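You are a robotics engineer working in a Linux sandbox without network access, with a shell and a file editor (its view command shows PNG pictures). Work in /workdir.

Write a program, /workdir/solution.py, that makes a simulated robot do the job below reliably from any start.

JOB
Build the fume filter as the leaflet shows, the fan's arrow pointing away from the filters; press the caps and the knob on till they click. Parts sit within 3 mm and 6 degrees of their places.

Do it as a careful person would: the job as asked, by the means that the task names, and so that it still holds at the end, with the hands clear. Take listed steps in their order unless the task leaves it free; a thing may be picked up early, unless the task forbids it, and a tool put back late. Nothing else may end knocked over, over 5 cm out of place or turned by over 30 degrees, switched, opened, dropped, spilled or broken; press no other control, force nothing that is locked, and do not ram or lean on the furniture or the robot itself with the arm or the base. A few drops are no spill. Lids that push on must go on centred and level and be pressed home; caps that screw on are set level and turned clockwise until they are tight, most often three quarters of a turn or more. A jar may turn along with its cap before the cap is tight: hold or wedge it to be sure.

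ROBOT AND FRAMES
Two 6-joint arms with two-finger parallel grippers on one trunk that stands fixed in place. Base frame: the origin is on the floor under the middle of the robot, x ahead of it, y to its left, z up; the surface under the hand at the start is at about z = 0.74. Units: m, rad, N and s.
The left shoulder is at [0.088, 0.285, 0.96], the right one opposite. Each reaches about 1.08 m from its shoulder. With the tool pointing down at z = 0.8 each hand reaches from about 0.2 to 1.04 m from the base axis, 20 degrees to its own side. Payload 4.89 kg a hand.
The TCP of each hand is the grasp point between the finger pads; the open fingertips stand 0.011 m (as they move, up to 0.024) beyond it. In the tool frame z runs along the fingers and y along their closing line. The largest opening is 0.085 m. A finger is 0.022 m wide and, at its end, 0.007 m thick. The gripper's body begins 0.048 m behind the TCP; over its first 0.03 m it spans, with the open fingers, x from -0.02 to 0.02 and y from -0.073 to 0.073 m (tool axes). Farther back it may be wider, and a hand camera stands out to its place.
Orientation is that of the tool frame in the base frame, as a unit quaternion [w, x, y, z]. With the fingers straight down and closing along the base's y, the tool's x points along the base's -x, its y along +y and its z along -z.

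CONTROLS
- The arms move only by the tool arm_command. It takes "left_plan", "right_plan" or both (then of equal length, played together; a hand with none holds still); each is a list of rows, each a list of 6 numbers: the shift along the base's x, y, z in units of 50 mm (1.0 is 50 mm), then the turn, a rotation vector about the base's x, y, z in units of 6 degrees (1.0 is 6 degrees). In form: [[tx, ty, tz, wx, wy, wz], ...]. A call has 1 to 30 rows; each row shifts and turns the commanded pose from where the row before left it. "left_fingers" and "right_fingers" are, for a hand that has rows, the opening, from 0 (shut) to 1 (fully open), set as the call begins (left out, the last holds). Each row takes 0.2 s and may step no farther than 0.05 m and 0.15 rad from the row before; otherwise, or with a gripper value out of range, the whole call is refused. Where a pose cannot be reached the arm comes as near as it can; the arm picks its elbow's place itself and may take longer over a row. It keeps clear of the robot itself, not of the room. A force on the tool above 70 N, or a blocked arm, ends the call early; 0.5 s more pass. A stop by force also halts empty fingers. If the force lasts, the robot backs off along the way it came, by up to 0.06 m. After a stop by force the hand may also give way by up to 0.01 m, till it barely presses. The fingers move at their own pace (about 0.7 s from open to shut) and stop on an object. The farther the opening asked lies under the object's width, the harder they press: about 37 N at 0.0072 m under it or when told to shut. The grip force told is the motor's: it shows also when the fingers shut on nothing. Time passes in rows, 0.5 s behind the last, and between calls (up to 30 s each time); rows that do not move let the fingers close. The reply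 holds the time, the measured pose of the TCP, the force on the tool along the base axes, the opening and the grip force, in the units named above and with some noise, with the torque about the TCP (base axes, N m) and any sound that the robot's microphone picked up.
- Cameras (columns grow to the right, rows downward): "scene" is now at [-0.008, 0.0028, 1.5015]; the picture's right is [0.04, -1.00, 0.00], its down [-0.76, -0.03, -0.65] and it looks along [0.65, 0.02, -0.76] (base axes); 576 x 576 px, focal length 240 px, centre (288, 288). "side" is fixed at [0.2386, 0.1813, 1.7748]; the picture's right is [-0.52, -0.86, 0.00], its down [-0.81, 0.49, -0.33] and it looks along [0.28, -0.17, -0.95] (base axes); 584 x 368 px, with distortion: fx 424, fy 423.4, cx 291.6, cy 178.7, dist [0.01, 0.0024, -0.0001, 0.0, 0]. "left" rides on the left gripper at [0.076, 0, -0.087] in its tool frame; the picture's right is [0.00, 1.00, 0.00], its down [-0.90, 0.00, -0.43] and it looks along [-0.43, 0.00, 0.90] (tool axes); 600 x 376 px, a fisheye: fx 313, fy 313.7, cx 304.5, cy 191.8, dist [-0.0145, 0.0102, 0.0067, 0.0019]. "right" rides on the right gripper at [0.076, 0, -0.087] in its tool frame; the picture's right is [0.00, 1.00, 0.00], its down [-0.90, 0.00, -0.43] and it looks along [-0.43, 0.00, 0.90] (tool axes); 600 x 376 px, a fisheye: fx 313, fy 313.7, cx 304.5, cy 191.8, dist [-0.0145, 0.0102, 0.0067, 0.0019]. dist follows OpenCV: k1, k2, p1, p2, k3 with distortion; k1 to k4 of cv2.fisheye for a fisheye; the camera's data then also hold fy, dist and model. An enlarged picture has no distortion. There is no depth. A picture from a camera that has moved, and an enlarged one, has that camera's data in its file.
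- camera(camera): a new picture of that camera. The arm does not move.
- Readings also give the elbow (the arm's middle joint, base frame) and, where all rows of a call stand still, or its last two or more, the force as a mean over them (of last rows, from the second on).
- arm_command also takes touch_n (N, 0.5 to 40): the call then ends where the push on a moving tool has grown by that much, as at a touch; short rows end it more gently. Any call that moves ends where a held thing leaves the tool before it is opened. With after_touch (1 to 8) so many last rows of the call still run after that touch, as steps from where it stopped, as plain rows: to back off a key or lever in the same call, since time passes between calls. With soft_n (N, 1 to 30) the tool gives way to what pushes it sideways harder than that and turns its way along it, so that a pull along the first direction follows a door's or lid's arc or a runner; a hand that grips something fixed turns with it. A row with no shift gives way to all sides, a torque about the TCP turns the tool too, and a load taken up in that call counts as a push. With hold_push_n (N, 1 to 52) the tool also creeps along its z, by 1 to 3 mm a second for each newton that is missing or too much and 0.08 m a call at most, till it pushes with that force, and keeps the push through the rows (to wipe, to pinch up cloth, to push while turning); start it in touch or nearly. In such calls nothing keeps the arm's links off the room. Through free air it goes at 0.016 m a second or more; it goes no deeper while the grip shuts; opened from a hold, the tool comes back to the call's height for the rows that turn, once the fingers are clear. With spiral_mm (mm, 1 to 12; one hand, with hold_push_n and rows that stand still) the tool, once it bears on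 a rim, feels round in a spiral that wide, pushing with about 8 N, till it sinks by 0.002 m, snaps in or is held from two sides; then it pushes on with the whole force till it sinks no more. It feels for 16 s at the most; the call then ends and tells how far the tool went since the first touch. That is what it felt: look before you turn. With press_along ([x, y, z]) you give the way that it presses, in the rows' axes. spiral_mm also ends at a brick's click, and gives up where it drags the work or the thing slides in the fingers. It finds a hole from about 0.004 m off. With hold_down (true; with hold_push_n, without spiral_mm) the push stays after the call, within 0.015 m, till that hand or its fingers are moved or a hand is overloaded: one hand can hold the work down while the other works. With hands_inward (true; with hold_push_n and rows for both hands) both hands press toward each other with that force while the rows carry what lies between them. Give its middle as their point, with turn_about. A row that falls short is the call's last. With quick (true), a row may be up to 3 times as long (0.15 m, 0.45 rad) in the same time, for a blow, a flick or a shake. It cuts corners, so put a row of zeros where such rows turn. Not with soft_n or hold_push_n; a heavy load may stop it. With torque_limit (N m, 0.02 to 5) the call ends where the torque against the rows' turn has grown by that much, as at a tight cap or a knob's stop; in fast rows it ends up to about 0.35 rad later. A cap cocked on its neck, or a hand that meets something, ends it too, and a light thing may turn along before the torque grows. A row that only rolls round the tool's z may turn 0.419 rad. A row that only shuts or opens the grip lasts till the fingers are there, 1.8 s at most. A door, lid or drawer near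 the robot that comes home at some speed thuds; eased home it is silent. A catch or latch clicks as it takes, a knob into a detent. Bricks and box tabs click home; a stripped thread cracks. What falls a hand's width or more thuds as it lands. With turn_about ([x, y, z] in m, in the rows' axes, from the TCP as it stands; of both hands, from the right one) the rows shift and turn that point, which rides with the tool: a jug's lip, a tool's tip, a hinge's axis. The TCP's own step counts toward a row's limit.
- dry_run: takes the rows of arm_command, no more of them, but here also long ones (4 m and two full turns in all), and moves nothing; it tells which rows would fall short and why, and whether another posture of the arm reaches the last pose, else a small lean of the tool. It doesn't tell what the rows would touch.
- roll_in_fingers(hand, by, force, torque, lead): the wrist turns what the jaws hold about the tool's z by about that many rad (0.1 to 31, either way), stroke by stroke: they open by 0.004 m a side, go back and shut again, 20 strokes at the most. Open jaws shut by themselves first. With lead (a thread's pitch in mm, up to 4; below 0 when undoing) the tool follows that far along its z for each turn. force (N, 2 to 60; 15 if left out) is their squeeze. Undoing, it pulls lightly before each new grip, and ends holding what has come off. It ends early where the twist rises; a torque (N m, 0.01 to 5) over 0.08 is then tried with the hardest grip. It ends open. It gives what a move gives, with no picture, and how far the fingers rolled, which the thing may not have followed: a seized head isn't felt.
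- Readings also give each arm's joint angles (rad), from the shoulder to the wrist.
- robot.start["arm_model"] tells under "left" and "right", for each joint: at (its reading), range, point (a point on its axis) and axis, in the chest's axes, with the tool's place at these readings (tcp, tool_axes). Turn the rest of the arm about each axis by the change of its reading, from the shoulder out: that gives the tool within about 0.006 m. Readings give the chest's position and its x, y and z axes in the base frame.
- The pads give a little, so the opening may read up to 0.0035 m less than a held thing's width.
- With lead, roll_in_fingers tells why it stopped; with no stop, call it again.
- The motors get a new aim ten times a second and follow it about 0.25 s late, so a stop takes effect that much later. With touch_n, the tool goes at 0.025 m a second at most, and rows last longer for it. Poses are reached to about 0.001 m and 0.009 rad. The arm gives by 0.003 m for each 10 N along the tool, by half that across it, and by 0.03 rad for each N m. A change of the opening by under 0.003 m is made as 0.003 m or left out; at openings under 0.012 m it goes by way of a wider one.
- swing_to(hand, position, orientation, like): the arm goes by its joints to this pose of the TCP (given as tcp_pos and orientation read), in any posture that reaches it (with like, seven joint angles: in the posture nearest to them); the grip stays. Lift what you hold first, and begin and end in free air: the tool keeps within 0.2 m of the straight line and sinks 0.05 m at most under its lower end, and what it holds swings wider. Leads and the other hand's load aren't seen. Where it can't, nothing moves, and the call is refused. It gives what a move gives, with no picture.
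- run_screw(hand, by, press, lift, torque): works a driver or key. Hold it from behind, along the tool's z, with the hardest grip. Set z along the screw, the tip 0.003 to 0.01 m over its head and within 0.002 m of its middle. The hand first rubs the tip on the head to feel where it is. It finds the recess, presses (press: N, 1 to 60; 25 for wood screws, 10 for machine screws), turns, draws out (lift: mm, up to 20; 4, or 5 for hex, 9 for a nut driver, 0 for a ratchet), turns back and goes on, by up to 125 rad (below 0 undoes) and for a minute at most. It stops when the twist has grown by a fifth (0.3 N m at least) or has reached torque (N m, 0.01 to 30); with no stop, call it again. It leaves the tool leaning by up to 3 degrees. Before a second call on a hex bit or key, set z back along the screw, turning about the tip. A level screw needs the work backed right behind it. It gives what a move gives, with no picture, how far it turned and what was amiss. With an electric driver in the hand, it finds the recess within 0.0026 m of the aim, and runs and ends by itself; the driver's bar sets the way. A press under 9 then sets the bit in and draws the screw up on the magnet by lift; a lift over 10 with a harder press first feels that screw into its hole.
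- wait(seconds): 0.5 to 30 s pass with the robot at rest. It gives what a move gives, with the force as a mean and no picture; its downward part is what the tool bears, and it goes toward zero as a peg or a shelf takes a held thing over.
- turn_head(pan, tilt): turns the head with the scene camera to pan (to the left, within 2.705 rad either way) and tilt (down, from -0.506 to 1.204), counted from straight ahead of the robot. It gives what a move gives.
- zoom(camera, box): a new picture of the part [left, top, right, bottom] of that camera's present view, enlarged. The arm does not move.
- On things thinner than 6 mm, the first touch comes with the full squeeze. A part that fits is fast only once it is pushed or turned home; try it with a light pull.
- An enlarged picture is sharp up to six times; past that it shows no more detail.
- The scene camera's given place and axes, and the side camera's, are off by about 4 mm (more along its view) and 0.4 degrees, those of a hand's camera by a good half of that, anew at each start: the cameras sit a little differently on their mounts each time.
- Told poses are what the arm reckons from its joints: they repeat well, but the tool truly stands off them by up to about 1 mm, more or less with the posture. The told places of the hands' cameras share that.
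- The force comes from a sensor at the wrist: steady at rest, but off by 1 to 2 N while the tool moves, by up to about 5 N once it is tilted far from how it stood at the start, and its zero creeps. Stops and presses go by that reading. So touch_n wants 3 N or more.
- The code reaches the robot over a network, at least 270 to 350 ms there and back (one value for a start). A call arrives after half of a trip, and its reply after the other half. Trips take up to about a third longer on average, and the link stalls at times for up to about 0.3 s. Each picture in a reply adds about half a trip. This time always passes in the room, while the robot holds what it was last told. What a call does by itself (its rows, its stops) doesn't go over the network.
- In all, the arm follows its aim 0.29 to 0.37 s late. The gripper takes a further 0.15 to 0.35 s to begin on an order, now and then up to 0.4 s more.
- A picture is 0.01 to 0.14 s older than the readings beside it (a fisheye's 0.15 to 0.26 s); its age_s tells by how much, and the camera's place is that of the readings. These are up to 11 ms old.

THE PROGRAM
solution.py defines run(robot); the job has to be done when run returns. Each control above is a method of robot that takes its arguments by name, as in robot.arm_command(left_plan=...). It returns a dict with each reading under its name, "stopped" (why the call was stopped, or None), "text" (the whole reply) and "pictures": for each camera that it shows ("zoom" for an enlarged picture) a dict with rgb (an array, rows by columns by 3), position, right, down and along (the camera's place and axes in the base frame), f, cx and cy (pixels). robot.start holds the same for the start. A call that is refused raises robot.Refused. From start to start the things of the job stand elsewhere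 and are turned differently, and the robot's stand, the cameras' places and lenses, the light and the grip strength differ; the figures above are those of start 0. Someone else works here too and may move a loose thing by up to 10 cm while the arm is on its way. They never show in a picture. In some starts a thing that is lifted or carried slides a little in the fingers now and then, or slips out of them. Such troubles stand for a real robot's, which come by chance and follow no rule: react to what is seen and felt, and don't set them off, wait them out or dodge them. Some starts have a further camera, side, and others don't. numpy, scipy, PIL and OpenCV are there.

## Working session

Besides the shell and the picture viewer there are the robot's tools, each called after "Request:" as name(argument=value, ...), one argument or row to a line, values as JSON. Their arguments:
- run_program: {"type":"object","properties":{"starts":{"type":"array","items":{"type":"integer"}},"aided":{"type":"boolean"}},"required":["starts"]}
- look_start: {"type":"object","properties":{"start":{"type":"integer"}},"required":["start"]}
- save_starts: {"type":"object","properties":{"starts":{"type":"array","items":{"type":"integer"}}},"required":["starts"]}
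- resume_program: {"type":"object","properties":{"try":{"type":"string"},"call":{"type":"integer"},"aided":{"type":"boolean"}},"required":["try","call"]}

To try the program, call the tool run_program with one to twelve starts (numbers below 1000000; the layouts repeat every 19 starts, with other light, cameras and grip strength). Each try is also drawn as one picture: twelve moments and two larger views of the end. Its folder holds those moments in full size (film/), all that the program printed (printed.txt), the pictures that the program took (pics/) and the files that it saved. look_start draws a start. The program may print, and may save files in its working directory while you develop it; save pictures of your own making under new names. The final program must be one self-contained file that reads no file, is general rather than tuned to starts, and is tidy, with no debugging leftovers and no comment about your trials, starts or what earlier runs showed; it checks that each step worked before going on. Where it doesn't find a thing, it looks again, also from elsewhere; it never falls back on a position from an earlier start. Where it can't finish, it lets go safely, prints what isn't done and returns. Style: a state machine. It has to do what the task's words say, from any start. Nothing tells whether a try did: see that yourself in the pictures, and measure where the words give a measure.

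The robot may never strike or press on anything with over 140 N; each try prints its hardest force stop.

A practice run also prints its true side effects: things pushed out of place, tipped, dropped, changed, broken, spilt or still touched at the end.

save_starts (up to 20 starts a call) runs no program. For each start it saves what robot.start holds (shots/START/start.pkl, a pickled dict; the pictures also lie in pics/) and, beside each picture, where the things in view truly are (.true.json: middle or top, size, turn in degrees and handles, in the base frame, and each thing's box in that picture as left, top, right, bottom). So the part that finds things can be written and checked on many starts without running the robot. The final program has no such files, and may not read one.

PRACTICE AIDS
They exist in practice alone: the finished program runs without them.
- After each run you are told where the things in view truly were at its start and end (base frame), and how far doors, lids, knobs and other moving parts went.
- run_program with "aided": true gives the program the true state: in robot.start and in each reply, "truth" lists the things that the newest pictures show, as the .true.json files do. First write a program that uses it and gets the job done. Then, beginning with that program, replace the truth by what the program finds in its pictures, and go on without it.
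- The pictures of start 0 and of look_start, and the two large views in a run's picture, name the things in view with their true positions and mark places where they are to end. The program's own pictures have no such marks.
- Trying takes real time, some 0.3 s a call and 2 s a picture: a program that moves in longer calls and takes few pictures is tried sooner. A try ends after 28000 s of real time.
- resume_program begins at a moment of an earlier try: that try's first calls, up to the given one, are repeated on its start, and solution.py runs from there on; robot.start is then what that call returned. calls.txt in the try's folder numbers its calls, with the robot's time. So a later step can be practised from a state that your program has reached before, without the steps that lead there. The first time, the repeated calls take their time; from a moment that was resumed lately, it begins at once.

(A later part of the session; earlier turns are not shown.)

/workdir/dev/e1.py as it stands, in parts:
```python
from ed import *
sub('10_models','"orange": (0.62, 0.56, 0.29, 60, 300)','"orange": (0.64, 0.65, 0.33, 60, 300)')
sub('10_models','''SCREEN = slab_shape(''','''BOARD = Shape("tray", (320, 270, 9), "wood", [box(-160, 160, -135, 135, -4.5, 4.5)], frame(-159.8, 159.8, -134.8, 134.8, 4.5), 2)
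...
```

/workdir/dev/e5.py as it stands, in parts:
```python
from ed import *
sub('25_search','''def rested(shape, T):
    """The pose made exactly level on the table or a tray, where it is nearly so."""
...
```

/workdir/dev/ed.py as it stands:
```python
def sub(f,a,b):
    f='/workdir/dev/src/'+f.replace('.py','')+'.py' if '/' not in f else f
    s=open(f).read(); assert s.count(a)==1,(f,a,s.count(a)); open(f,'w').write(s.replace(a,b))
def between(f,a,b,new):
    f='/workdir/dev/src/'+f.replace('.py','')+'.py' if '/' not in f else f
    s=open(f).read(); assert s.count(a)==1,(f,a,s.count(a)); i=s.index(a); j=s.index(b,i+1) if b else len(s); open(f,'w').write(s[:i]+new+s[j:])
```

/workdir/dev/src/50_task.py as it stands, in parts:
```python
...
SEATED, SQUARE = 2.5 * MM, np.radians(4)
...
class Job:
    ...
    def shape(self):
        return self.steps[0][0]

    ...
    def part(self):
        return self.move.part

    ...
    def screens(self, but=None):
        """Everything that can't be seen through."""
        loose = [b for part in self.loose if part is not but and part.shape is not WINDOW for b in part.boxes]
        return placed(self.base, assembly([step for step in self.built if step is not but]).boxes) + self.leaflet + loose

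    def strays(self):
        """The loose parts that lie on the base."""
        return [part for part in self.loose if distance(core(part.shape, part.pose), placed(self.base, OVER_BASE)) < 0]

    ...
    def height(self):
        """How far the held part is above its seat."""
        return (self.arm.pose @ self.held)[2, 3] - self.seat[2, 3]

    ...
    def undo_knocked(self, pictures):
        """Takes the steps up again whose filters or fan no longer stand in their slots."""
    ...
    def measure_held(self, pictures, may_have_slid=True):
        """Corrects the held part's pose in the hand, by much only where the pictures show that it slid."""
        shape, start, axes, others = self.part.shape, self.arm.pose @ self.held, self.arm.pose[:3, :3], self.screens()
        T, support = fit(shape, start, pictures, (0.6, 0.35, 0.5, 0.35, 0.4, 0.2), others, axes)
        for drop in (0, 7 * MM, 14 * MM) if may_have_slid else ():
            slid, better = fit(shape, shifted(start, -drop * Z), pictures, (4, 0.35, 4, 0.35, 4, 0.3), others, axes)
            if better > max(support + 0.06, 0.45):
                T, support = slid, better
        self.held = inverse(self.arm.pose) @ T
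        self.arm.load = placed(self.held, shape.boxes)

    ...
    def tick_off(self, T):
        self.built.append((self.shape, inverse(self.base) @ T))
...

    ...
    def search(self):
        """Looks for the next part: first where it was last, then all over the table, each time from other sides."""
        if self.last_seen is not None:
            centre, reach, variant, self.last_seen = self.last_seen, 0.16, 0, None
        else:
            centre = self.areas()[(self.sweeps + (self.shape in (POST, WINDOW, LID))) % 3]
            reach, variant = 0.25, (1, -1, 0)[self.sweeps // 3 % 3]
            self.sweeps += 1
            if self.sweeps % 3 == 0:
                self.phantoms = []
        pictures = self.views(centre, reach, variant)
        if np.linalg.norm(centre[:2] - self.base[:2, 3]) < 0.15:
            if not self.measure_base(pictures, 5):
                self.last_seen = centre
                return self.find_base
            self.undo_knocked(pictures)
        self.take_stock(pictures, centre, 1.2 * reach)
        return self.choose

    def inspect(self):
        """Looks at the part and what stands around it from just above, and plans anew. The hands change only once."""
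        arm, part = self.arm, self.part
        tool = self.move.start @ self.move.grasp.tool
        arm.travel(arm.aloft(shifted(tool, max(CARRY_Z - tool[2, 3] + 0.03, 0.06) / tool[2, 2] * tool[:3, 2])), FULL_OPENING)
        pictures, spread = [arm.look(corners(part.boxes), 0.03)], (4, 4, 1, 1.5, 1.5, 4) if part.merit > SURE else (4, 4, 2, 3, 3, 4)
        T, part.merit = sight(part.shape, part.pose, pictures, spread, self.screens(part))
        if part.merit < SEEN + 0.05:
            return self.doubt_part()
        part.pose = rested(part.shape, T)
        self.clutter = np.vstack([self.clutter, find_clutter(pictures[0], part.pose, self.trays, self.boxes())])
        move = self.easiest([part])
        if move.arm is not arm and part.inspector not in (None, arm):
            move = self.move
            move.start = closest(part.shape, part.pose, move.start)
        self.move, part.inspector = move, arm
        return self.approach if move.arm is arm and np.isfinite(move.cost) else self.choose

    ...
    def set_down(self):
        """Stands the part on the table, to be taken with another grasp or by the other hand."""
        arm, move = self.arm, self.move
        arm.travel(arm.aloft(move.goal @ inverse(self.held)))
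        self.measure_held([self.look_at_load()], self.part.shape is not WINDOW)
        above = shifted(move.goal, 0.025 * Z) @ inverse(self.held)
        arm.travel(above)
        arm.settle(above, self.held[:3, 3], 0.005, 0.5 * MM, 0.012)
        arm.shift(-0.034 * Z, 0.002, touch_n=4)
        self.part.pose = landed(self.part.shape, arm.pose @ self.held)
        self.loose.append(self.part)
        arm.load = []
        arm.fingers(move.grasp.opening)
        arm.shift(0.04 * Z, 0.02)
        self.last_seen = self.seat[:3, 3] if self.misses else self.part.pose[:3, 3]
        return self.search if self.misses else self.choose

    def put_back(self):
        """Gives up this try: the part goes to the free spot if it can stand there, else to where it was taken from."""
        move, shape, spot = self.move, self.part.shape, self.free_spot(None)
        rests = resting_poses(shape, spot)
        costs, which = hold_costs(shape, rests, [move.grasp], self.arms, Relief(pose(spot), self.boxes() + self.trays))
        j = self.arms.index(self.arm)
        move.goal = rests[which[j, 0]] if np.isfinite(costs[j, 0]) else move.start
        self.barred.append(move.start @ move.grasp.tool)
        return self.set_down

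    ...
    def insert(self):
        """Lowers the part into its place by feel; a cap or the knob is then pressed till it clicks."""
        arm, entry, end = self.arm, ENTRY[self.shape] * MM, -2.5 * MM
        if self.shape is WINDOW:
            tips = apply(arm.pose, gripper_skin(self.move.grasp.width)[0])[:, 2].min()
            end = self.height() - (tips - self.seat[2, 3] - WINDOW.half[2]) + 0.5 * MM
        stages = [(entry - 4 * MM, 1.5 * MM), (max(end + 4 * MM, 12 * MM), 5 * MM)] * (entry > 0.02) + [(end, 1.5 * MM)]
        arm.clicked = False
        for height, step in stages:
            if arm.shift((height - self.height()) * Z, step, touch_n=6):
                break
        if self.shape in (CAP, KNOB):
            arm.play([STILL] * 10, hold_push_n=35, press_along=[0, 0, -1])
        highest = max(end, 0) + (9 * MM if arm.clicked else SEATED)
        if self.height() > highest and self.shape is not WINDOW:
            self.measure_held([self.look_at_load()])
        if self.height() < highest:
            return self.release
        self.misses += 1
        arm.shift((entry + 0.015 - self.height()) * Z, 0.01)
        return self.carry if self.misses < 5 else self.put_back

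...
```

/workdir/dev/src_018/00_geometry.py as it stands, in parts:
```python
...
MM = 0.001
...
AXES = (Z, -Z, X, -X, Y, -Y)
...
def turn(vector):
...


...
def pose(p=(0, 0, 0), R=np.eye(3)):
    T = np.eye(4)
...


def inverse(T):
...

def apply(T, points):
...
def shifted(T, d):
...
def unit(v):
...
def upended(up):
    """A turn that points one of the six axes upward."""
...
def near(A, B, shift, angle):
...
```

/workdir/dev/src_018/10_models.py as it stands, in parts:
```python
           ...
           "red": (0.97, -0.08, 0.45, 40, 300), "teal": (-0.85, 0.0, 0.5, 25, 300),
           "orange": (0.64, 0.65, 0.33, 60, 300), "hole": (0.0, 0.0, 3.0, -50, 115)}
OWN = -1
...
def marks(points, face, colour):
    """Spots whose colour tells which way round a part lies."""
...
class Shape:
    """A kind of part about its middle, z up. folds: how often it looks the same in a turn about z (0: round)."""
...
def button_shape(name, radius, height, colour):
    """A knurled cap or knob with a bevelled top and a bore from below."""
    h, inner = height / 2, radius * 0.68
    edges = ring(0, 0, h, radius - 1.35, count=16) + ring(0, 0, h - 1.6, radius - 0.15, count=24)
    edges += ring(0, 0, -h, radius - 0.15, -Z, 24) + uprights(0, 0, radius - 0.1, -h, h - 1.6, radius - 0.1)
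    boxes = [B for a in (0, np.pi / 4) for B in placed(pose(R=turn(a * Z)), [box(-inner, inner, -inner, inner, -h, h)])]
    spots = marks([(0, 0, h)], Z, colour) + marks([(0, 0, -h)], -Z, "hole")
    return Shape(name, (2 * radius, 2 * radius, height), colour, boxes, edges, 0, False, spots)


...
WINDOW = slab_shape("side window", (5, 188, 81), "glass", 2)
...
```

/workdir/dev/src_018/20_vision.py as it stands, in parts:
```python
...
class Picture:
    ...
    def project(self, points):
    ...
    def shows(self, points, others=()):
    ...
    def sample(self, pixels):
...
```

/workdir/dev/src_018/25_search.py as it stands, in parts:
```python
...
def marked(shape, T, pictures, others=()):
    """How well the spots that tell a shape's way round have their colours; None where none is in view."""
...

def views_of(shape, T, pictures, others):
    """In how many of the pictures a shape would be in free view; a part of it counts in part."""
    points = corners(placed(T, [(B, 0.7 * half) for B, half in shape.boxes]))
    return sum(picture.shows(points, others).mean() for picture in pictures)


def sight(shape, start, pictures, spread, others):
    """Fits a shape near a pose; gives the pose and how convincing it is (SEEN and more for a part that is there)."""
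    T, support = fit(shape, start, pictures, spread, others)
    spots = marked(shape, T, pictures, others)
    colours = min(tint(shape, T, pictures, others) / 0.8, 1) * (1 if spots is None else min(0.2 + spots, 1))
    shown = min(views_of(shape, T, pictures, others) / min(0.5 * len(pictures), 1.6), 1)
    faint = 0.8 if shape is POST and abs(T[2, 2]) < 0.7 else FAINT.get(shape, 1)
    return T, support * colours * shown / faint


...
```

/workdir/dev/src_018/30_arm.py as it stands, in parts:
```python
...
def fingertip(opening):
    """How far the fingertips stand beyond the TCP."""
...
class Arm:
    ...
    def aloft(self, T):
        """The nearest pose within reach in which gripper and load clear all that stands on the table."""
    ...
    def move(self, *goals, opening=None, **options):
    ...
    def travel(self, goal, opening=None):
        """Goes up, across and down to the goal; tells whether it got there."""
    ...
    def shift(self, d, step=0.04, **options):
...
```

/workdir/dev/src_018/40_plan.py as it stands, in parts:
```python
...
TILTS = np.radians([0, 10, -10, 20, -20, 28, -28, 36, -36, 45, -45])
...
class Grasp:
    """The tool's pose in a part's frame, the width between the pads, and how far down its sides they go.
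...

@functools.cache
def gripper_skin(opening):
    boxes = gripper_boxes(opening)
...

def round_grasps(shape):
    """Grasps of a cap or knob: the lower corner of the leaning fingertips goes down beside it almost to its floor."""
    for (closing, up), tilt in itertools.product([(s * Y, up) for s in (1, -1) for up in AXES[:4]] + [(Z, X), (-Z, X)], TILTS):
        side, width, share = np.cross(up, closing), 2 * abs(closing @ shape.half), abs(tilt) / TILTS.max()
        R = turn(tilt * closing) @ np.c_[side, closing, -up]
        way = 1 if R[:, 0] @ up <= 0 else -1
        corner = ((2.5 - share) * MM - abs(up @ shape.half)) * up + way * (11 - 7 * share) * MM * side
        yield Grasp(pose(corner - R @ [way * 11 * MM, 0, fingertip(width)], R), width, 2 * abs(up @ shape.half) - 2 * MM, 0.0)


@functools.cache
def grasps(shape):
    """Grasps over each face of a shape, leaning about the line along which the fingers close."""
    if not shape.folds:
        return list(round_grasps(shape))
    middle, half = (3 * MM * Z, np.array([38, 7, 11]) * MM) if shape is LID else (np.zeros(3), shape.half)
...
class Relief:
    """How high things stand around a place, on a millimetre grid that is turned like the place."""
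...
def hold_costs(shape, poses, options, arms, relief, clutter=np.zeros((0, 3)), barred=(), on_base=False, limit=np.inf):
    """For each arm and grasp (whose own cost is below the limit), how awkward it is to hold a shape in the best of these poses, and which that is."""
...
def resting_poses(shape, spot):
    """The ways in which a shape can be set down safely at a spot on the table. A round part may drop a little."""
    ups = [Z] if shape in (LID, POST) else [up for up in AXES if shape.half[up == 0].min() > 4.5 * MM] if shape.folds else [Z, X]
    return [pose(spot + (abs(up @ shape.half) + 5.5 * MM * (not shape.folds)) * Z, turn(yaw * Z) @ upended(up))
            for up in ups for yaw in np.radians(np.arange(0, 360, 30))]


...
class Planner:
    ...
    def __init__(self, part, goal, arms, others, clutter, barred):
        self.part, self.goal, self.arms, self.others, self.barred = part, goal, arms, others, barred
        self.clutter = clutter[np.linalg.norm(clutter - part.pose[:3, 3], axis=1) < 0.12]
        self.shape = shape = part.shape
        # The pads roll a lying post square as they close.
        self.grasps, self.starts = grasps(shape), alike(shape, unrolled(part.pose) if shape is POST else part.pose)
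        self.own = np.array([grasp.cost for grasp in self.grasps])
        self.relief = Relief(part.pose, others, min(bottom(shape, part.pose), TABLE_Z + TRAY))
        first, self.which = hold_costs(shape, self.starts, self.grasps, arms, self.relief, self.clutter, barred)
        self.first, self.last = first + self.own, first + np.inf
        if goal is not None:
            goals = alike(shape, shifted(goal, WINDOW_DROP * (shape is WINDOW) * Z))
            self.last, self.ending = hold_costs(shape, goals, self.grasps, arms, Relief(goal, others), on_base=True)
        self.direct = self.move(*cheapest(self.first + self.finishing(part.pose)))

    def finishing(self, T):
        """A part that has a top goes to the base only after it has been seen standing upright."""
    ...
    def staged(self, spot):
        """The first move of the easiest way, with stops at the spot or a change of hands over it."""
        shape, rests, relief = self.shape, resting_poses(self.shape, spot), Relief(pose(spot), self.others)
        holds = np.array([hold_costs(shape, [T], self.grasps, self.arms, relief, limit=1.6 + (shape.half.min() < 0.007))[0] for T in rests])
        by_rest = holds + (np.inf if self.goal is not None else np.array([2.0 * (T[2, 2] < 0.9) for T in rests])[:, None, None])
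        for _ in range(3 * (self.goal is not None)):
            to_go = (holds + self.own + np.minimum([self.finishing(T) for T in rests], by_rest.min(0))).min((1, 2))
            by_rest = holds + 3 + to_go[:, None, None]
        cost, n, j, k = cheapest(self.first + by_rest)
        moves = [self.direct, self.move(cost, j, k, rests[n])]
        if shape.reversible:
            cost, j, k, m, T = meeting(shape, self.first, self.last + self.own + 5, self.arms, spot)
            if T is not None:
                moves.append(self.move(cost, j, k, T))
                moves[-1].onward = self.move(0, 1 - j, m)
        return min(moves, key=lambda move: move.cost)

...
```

View /workdir/pics/m.png

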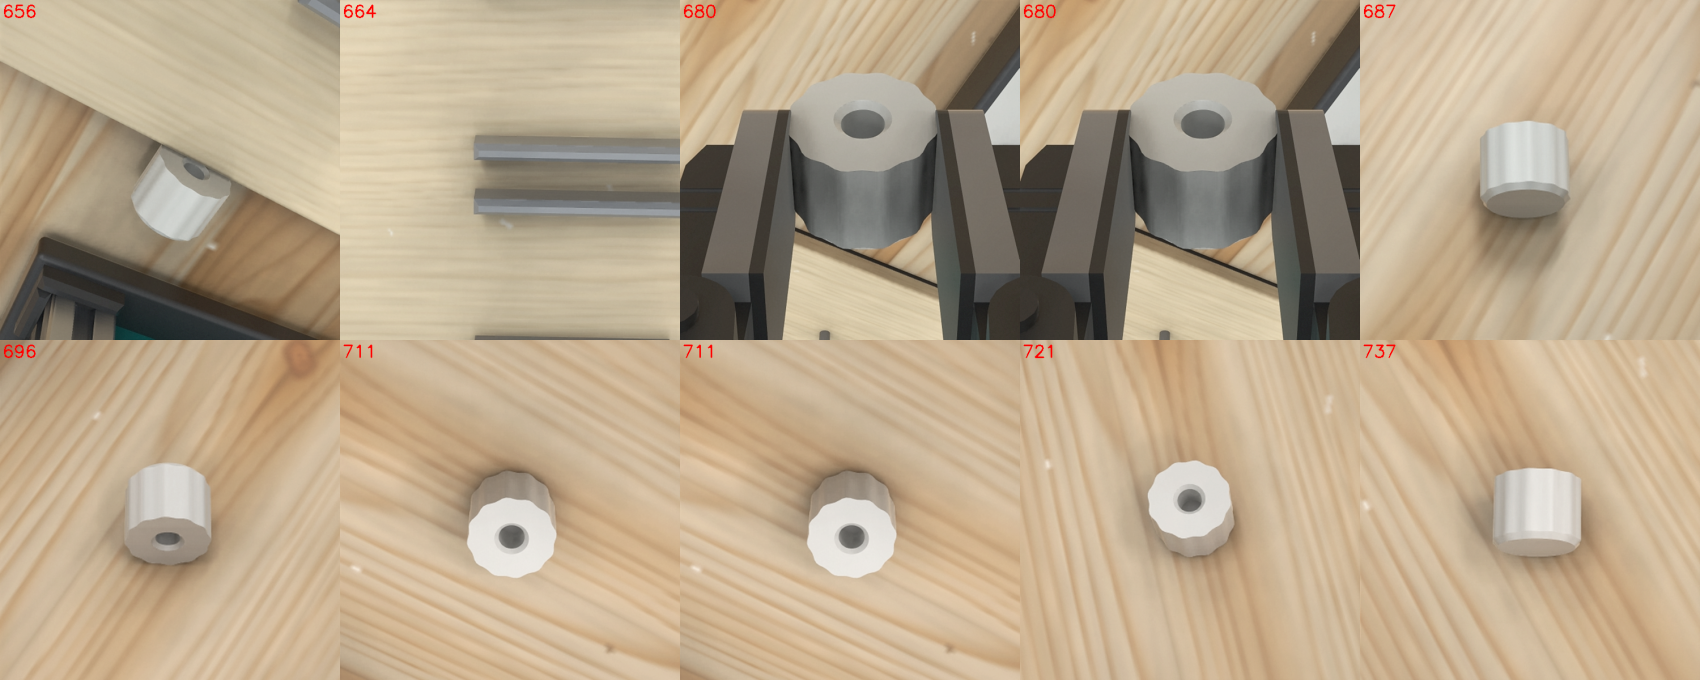

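```bash
cd /workdir; cat > /tmp/e.py <<'E'
from ed import *
# seat hypothesis in search
sub('50_task','''            self.undo_knocked(pictures)
        self.take_stock''','''            self.undo_knocked(pictures)
            T, merit = sight(self.shape, self.seat, pictures, (0.6, 0.6, 0.3, 0.4, 0.4, 1), self.screens())
            if self.shape.folds and merit > 0.75 and near(T, self.seat, SEATED, SQUARE) and not self.strays():
                return self.tick_off(T)
        self.take_stock''')
# slides
sub('50_task','''        """Corrects the held part's pose in the hand, by much only where the pictures show that it slid."""''',
'''        """Corrects the held part's pose in the hand, by much only where the pictures or a miss show that it slid."""''')
sub('50_task','''            if better > max(support + 0.06, 0.45):
                T, support = slid, better''','''            if better > max(support + (0.01 if self.misses % 2 else 0.06), 0.45):
                T, support = slid, better''')
sub('50_task','''        highest = max(end, 0) + (9 * MM if arm.clicked else SEATED)
        if self.height() > highest and self.shape is not WINDOW:''','''        highest = max(end, 0) + (10 * MM if arm.clicked or entry > 0.02 else SEATED)
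        if self.height() > highest and entry < 0.02:''')
# loop breaker
sub('50_task','''        self.barred.append(move.start @ move.grasp.tool)
        return self.set_down''','''        return self.set_down''')
sub('50_task','''        arm, move = self.arm, self.move
        arm.travel(arm.aloft(move.goal @ inverse(self.held)))''','''        arm, move = self.arm, self.move
        self.barred.append(move.start @ move.grasp.tool)
        arm.travel(arm.aloft(move.goal @ inverse(self.held)))''')
# both ways round
sub('50_task','''        T, part.merit = sight(part.shape, part.pose, pictures, spread, self.screens(part))
''','''        T, part.merit = sight(part.shape, part.pose, pictures, spread, self.screens(part))
        if not part.shape.folds:
            reverse, merit = sight(part.shape, part.pose @ pose(R=turn(np.pi * X)), pictures, spread, self.screens(part))
            T, part.merit = (reverse, merit) if merit > part.merit + 0.15 else (T, part.merit)
''')
between('40_plan','def round_grasps(shape):','@functools.cache\ndef grasps','''def round_grasps(shape):
    """Grasps of a cap or knob: the lower corner of the leaning fingertips goes down beside it almost to its floor.

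    Between rails it goes only just past the middle, which holds the part well enough to carry it.
    """
    for (closing, up), tilt in itertools.product([(s * Y, up) for s in (1, -1) for up in AXES[:4]] + [(Z, X), (-Z, X)], TILTS):
        side, width, top, share = np.cross(up, closing), 2 * abs(closing @ shape.half), abs(up @ shape.half), abs(tilt) / TILTS.max()
        R = turn(tilt * closing) @ np.c_[side, closing, -up]
        way = 1 if R[:, 0] @ up <= 0 else -1
        for depth, beyond, cost in [(2 * top - (2.5 - share) * MM, 11 - 7 * share, 0)] + [(top + MM, 1, 1.5)] * (tilt ** 2 > 0.6):
            corner = (top - depth) * up + way * beyond * MM * side
            yield Grasp(pose(corner - R @ [way * 11 * MM, 0, fingertip(width)], R), width, depth, cost)


''')
sub('40_plan','''            self.last, self.ending = hold_costs(shape, goals, self.grasps, arms, Relief(goal, others), on_base=True)''',
'''            self.last, self.ending = hold_costs(shape, goals, self.grasps, arms, Relief(goal, others), on_base=True, limit=9 * shape.folds)''')
sub('40_plan','''    """The ways in which a shape can be set down safely at a spot on the table. A round part may drop a little."""''',
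'''    """The ways in which a shape can be set down safely at a spot on the table."""''')
sub('40_plan','''    return [pose(spot + (abs(up @ shape.half) + 5.5 * MM * (not shape.folds)) * Z, turn(yaw * Z) @ upended(up))
            for up in ups for yaw in np.radians(np.arange(0, 360, 30))]''','''    return [pose(spot + abs(up @ shape.half) * Z, turn(yaw * Z) @ upended(up)) for up in ups for yaw in np.radians(np.arange(0, 360, 30))]


def let_go(shape, T):
    """How high a shape may be let go that is to rest at T: a round part may drop a little."""
    return shifted(T, 5.5 * MM * (not shape.folds) * Z)''')
between('40_plan','''        holds = np.array([hold_costs(shape, [T], self.grasps, self.arms, relief, limit''','''        cost, n, j, k = cheapest''','''        holding = functools.partial(hold_costs, options=self.grasps, arms=self.arms, relief=relief, limit=1.6 + (shape.half.min() < 0.007))
        takes = np.array([holding(shape, [T], barred=self.barred)[0] for T in rests])
        puts = np.array([holding(shape, [let_go(shape, T)])[0] for T in rests]) if self.barred or not shape.folds else takes
        by_rest = puts + (np.inf if self.goal is not None else np.array([2.0 * (T[2, 2] < 0.9) for T in rests])[:, None, None])
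        for _ in range(3 * (self.goal is not None)):
            to_go = (takes + self.own + np.minimum([self.finishing(T) for T in rests], by_rest.min(0))).min((1, 2))
            by_rest = puts + 3 + to_go[:, None, None]
''')
sub('50_task','''        costs, which = hold_costs(shape, rests, [move.grasp],''','''        costs, which = hold_costs(shape, [let_go(shape, T) for T in rests], [move.grasp],''')
sub('50_task','''        above = shifted(move.goal, 0.025 * Z) @ inverse(self.held)''','''        above = shifted(move.goal, 0.028 * Z) @ inverse(self.held)''')
sub('50_task','''        arm.shift(-0.034 * Z, 0.002, touch_n=4)''','''        arm.shift(-0.036 * Z, 0.002, touch_n=4)''')
# bore by contrast
sub('10_models','''    spots = marks([(0, 0, h)], Z, colour) + marks([(0, 0, -h)], -Z, "hole")
    return Shape(name, (2 * radius, 2 * radius, height), colour, boxes, edges, 0, False, spots)''','''    return Shape(name, (2 * radius, 2 * radius, height), colour, boxes, edges, 0)''')
sub('10_models',''', "hole": (0.0, 0.0, 3.0, -50, 115)}''','}')
sub('25_search','''def views_of(''','''def bored(shape, T, pictures, others):
    """How well a round part shows a dark bore in its lower end and none in its upper; None where neither end is in view."""
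    values, around = [], np.array([X, -X, Y, -Y])
    for picture, end in itertools.product(pictures, (1, -1)):
        spots = apply(T, np.vstack([around * MM, around * 0.65 * shape.half[0]]) + end * shape.half[2] * Z)
        if picture.shows(spots, others).all() and end * unit(picture.pose[:3, 3] - spots[0]) @ T[:3, 2] > 0.3:
            light = picture.sample(picture.project(spots)[None])[0].mean(1) + 10
            dark = np.clip((0.92 - light[:4].min() / np.median(light[4:])) / 0.15, 0, 1)
            values.append(dark if end < 0 else 1 - dark)
    return float(np.mean(values)) if values else None


def views_of(''')
sub('25_search','''    spots = marked(shape, T, pictures, others)''','''    spots = (marked if shape.folds else bored)(shape, T, pictures, others)''')
E
dev/py /tmp/e.py; cat dev/reg.py; sed -n 1,40p dev/cases.py | cut -c1-200
```

```text
"""reg.py [pattern] [k/n]: replays the first searches after drops with the present finder"""
from cases import *
import time
def short(p): return f"{p.shape.name.split()[-1]} {p.merit:.2f} {show(p.pose).round().astype(int).tolist()}".replace(', ',',')
def replay(c,plan=True):
    job,P=load(c); before=list(job.loose); old=[p.pose for p in before]; t=time.time(); nb=len(job.built)
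    if np.linalg.norm(c['centre'][:2]-job.base[:2,3])<.15 and job.measure_base(P,5): job.undo_knocked(P)
    job.take_stock(P,c['centre'],.192)
    new=[p for p in job.loose if p not in before]
    was=[f for f in c['found'] if NAME[f[0]] is c['shape']]
    same_=[p for p in new if was and np.linalg.norm(p.pose[:3,3]*1000-was[0][2][:3])<5]
    s=f"{c['run'][2:].replace('start','')} {c['n']} "+(f"= {same_[0].shape.name.split()[-1]} {was[0][1]}>{same_[0].merit:.2f}" if same_ else f"WAS {[(f[1],f[2][:3].tolist()) for f in was]}")
    s+=' '+' | '.join(short(p) for p in new if p not in same_)
    gone=[p.shape.name for p in before if p not in job.loose]; mv=[(p.shape.name.split()[-1],(difference(p.pose,T)*([1000]*3+[57]*3)).round().astype(int).tolist()) for p,T in zip(before,old) if p.pose is not T]
    print(s,*(['gone',gone] if gone else []),*(['moved',mv] if mv else []),*(['UNDONE'] if len(job.built)<nb else []),f'{time.time()-t:.0f}s',flush=True)
    return job,P
if __name__=='__main__':
    C=[c for c in all_cases(sys.argv[1]) if c['prev'] in('recover','check','grip')]; k,n=map(int,sys.argv[2].split('/'))
    for c in C[k::n]: replay(c)
"""cases.py : lists all searches of the runs: (run, call, centre, reach, shape, what was found then)"""
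from lab import *
import re
NAME={v.name:v for v in SH.values()}
def searches(run):
    L=open(f'/workdir/runs/{run}/log.txt').read().split('\n'); out=[]; carried=None; prev=''
    for i,l in enumerate(L):
        m=re.match(r'(\w+) \[(\d+) ?(.*?)\] #(\d+)',l)
        if not m: continue
        st,k,name,n=m.groups()
        if st=='choose': carried=None
        if st=='approach': at=np.array([float(x) for x in l[l.rindex('[')+1:l.rindex(']')].replace('-',' -').split()])
        if st=='grip': carried=at[:3]*MM
        if st=='inspect': carried='insp'
        if st=='search':
            s=next((x for x in L[i:i+30] if x.startswith('   stock')),None)
            if s:
                c=np.array([float(x) for x in s[s.index('[')+1:s.index(']')].replace('-',' -').split()])*MM
                found=[(a,float(b),np.array(eval(c_))) for a,b,c_ in re.findall(r'(?:new: |\| )([a-z ]+) ([\d.]+) (\[.*?\])',s)]
                out.append(dict(run=run,n=int(n),centre=c,shape=NAME[name],found=found,carried=carried,prev=prev))
        prev=st
    return out
def load(case):
    job=job_at(case['run'],case['n']); pics,_=run_pics(case['run'],range(case['n'],case['n']+9)); P=[pics[k] for k in sorted(pics) if k>case['n']][:3]
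    if isinstance(case['carried'],np.ndarray) and not job.exact:
        job.loose.remove(min((p for p in job.loose if p.shape is case['shape']),key=lambda p:np.linalg.norm(p.pose[:3,3]-case['carried'])))
    return job,P
def all_cases(pat='01[4-9]*'):
    return [c for d in sorted(glob.glob('/workdir/runs/'+pat)) if os.path.exists(d+'/log.txt') for c in searches(os.path.basename(d))]
if __name__=='__main__':
    for c in all_cases():
        if c['prev'] in('recover','check','grip'): print(c['run'][2:].replace('start',''),c['n'],c['prev'][:3],c['shape'].name.split()[-1],(c['centre'][:2]*1000).astype(int),[(a.split()[-1],b,p.tolist
```

```bash
cd /workdir && wc -l dev/src/*.py
```

```text
   146 dev/src/00_geometry.py
   191 dev/src/10_models.py
   215 dev/src/20_vision.py
   350 dev/src/25_search.py
   207 dev/src/30_arm.py
   299 dev/src/40_plan.py
   603 dev/src/50_task.py
   119 dev/src/90_debug.py
  2130 total
```

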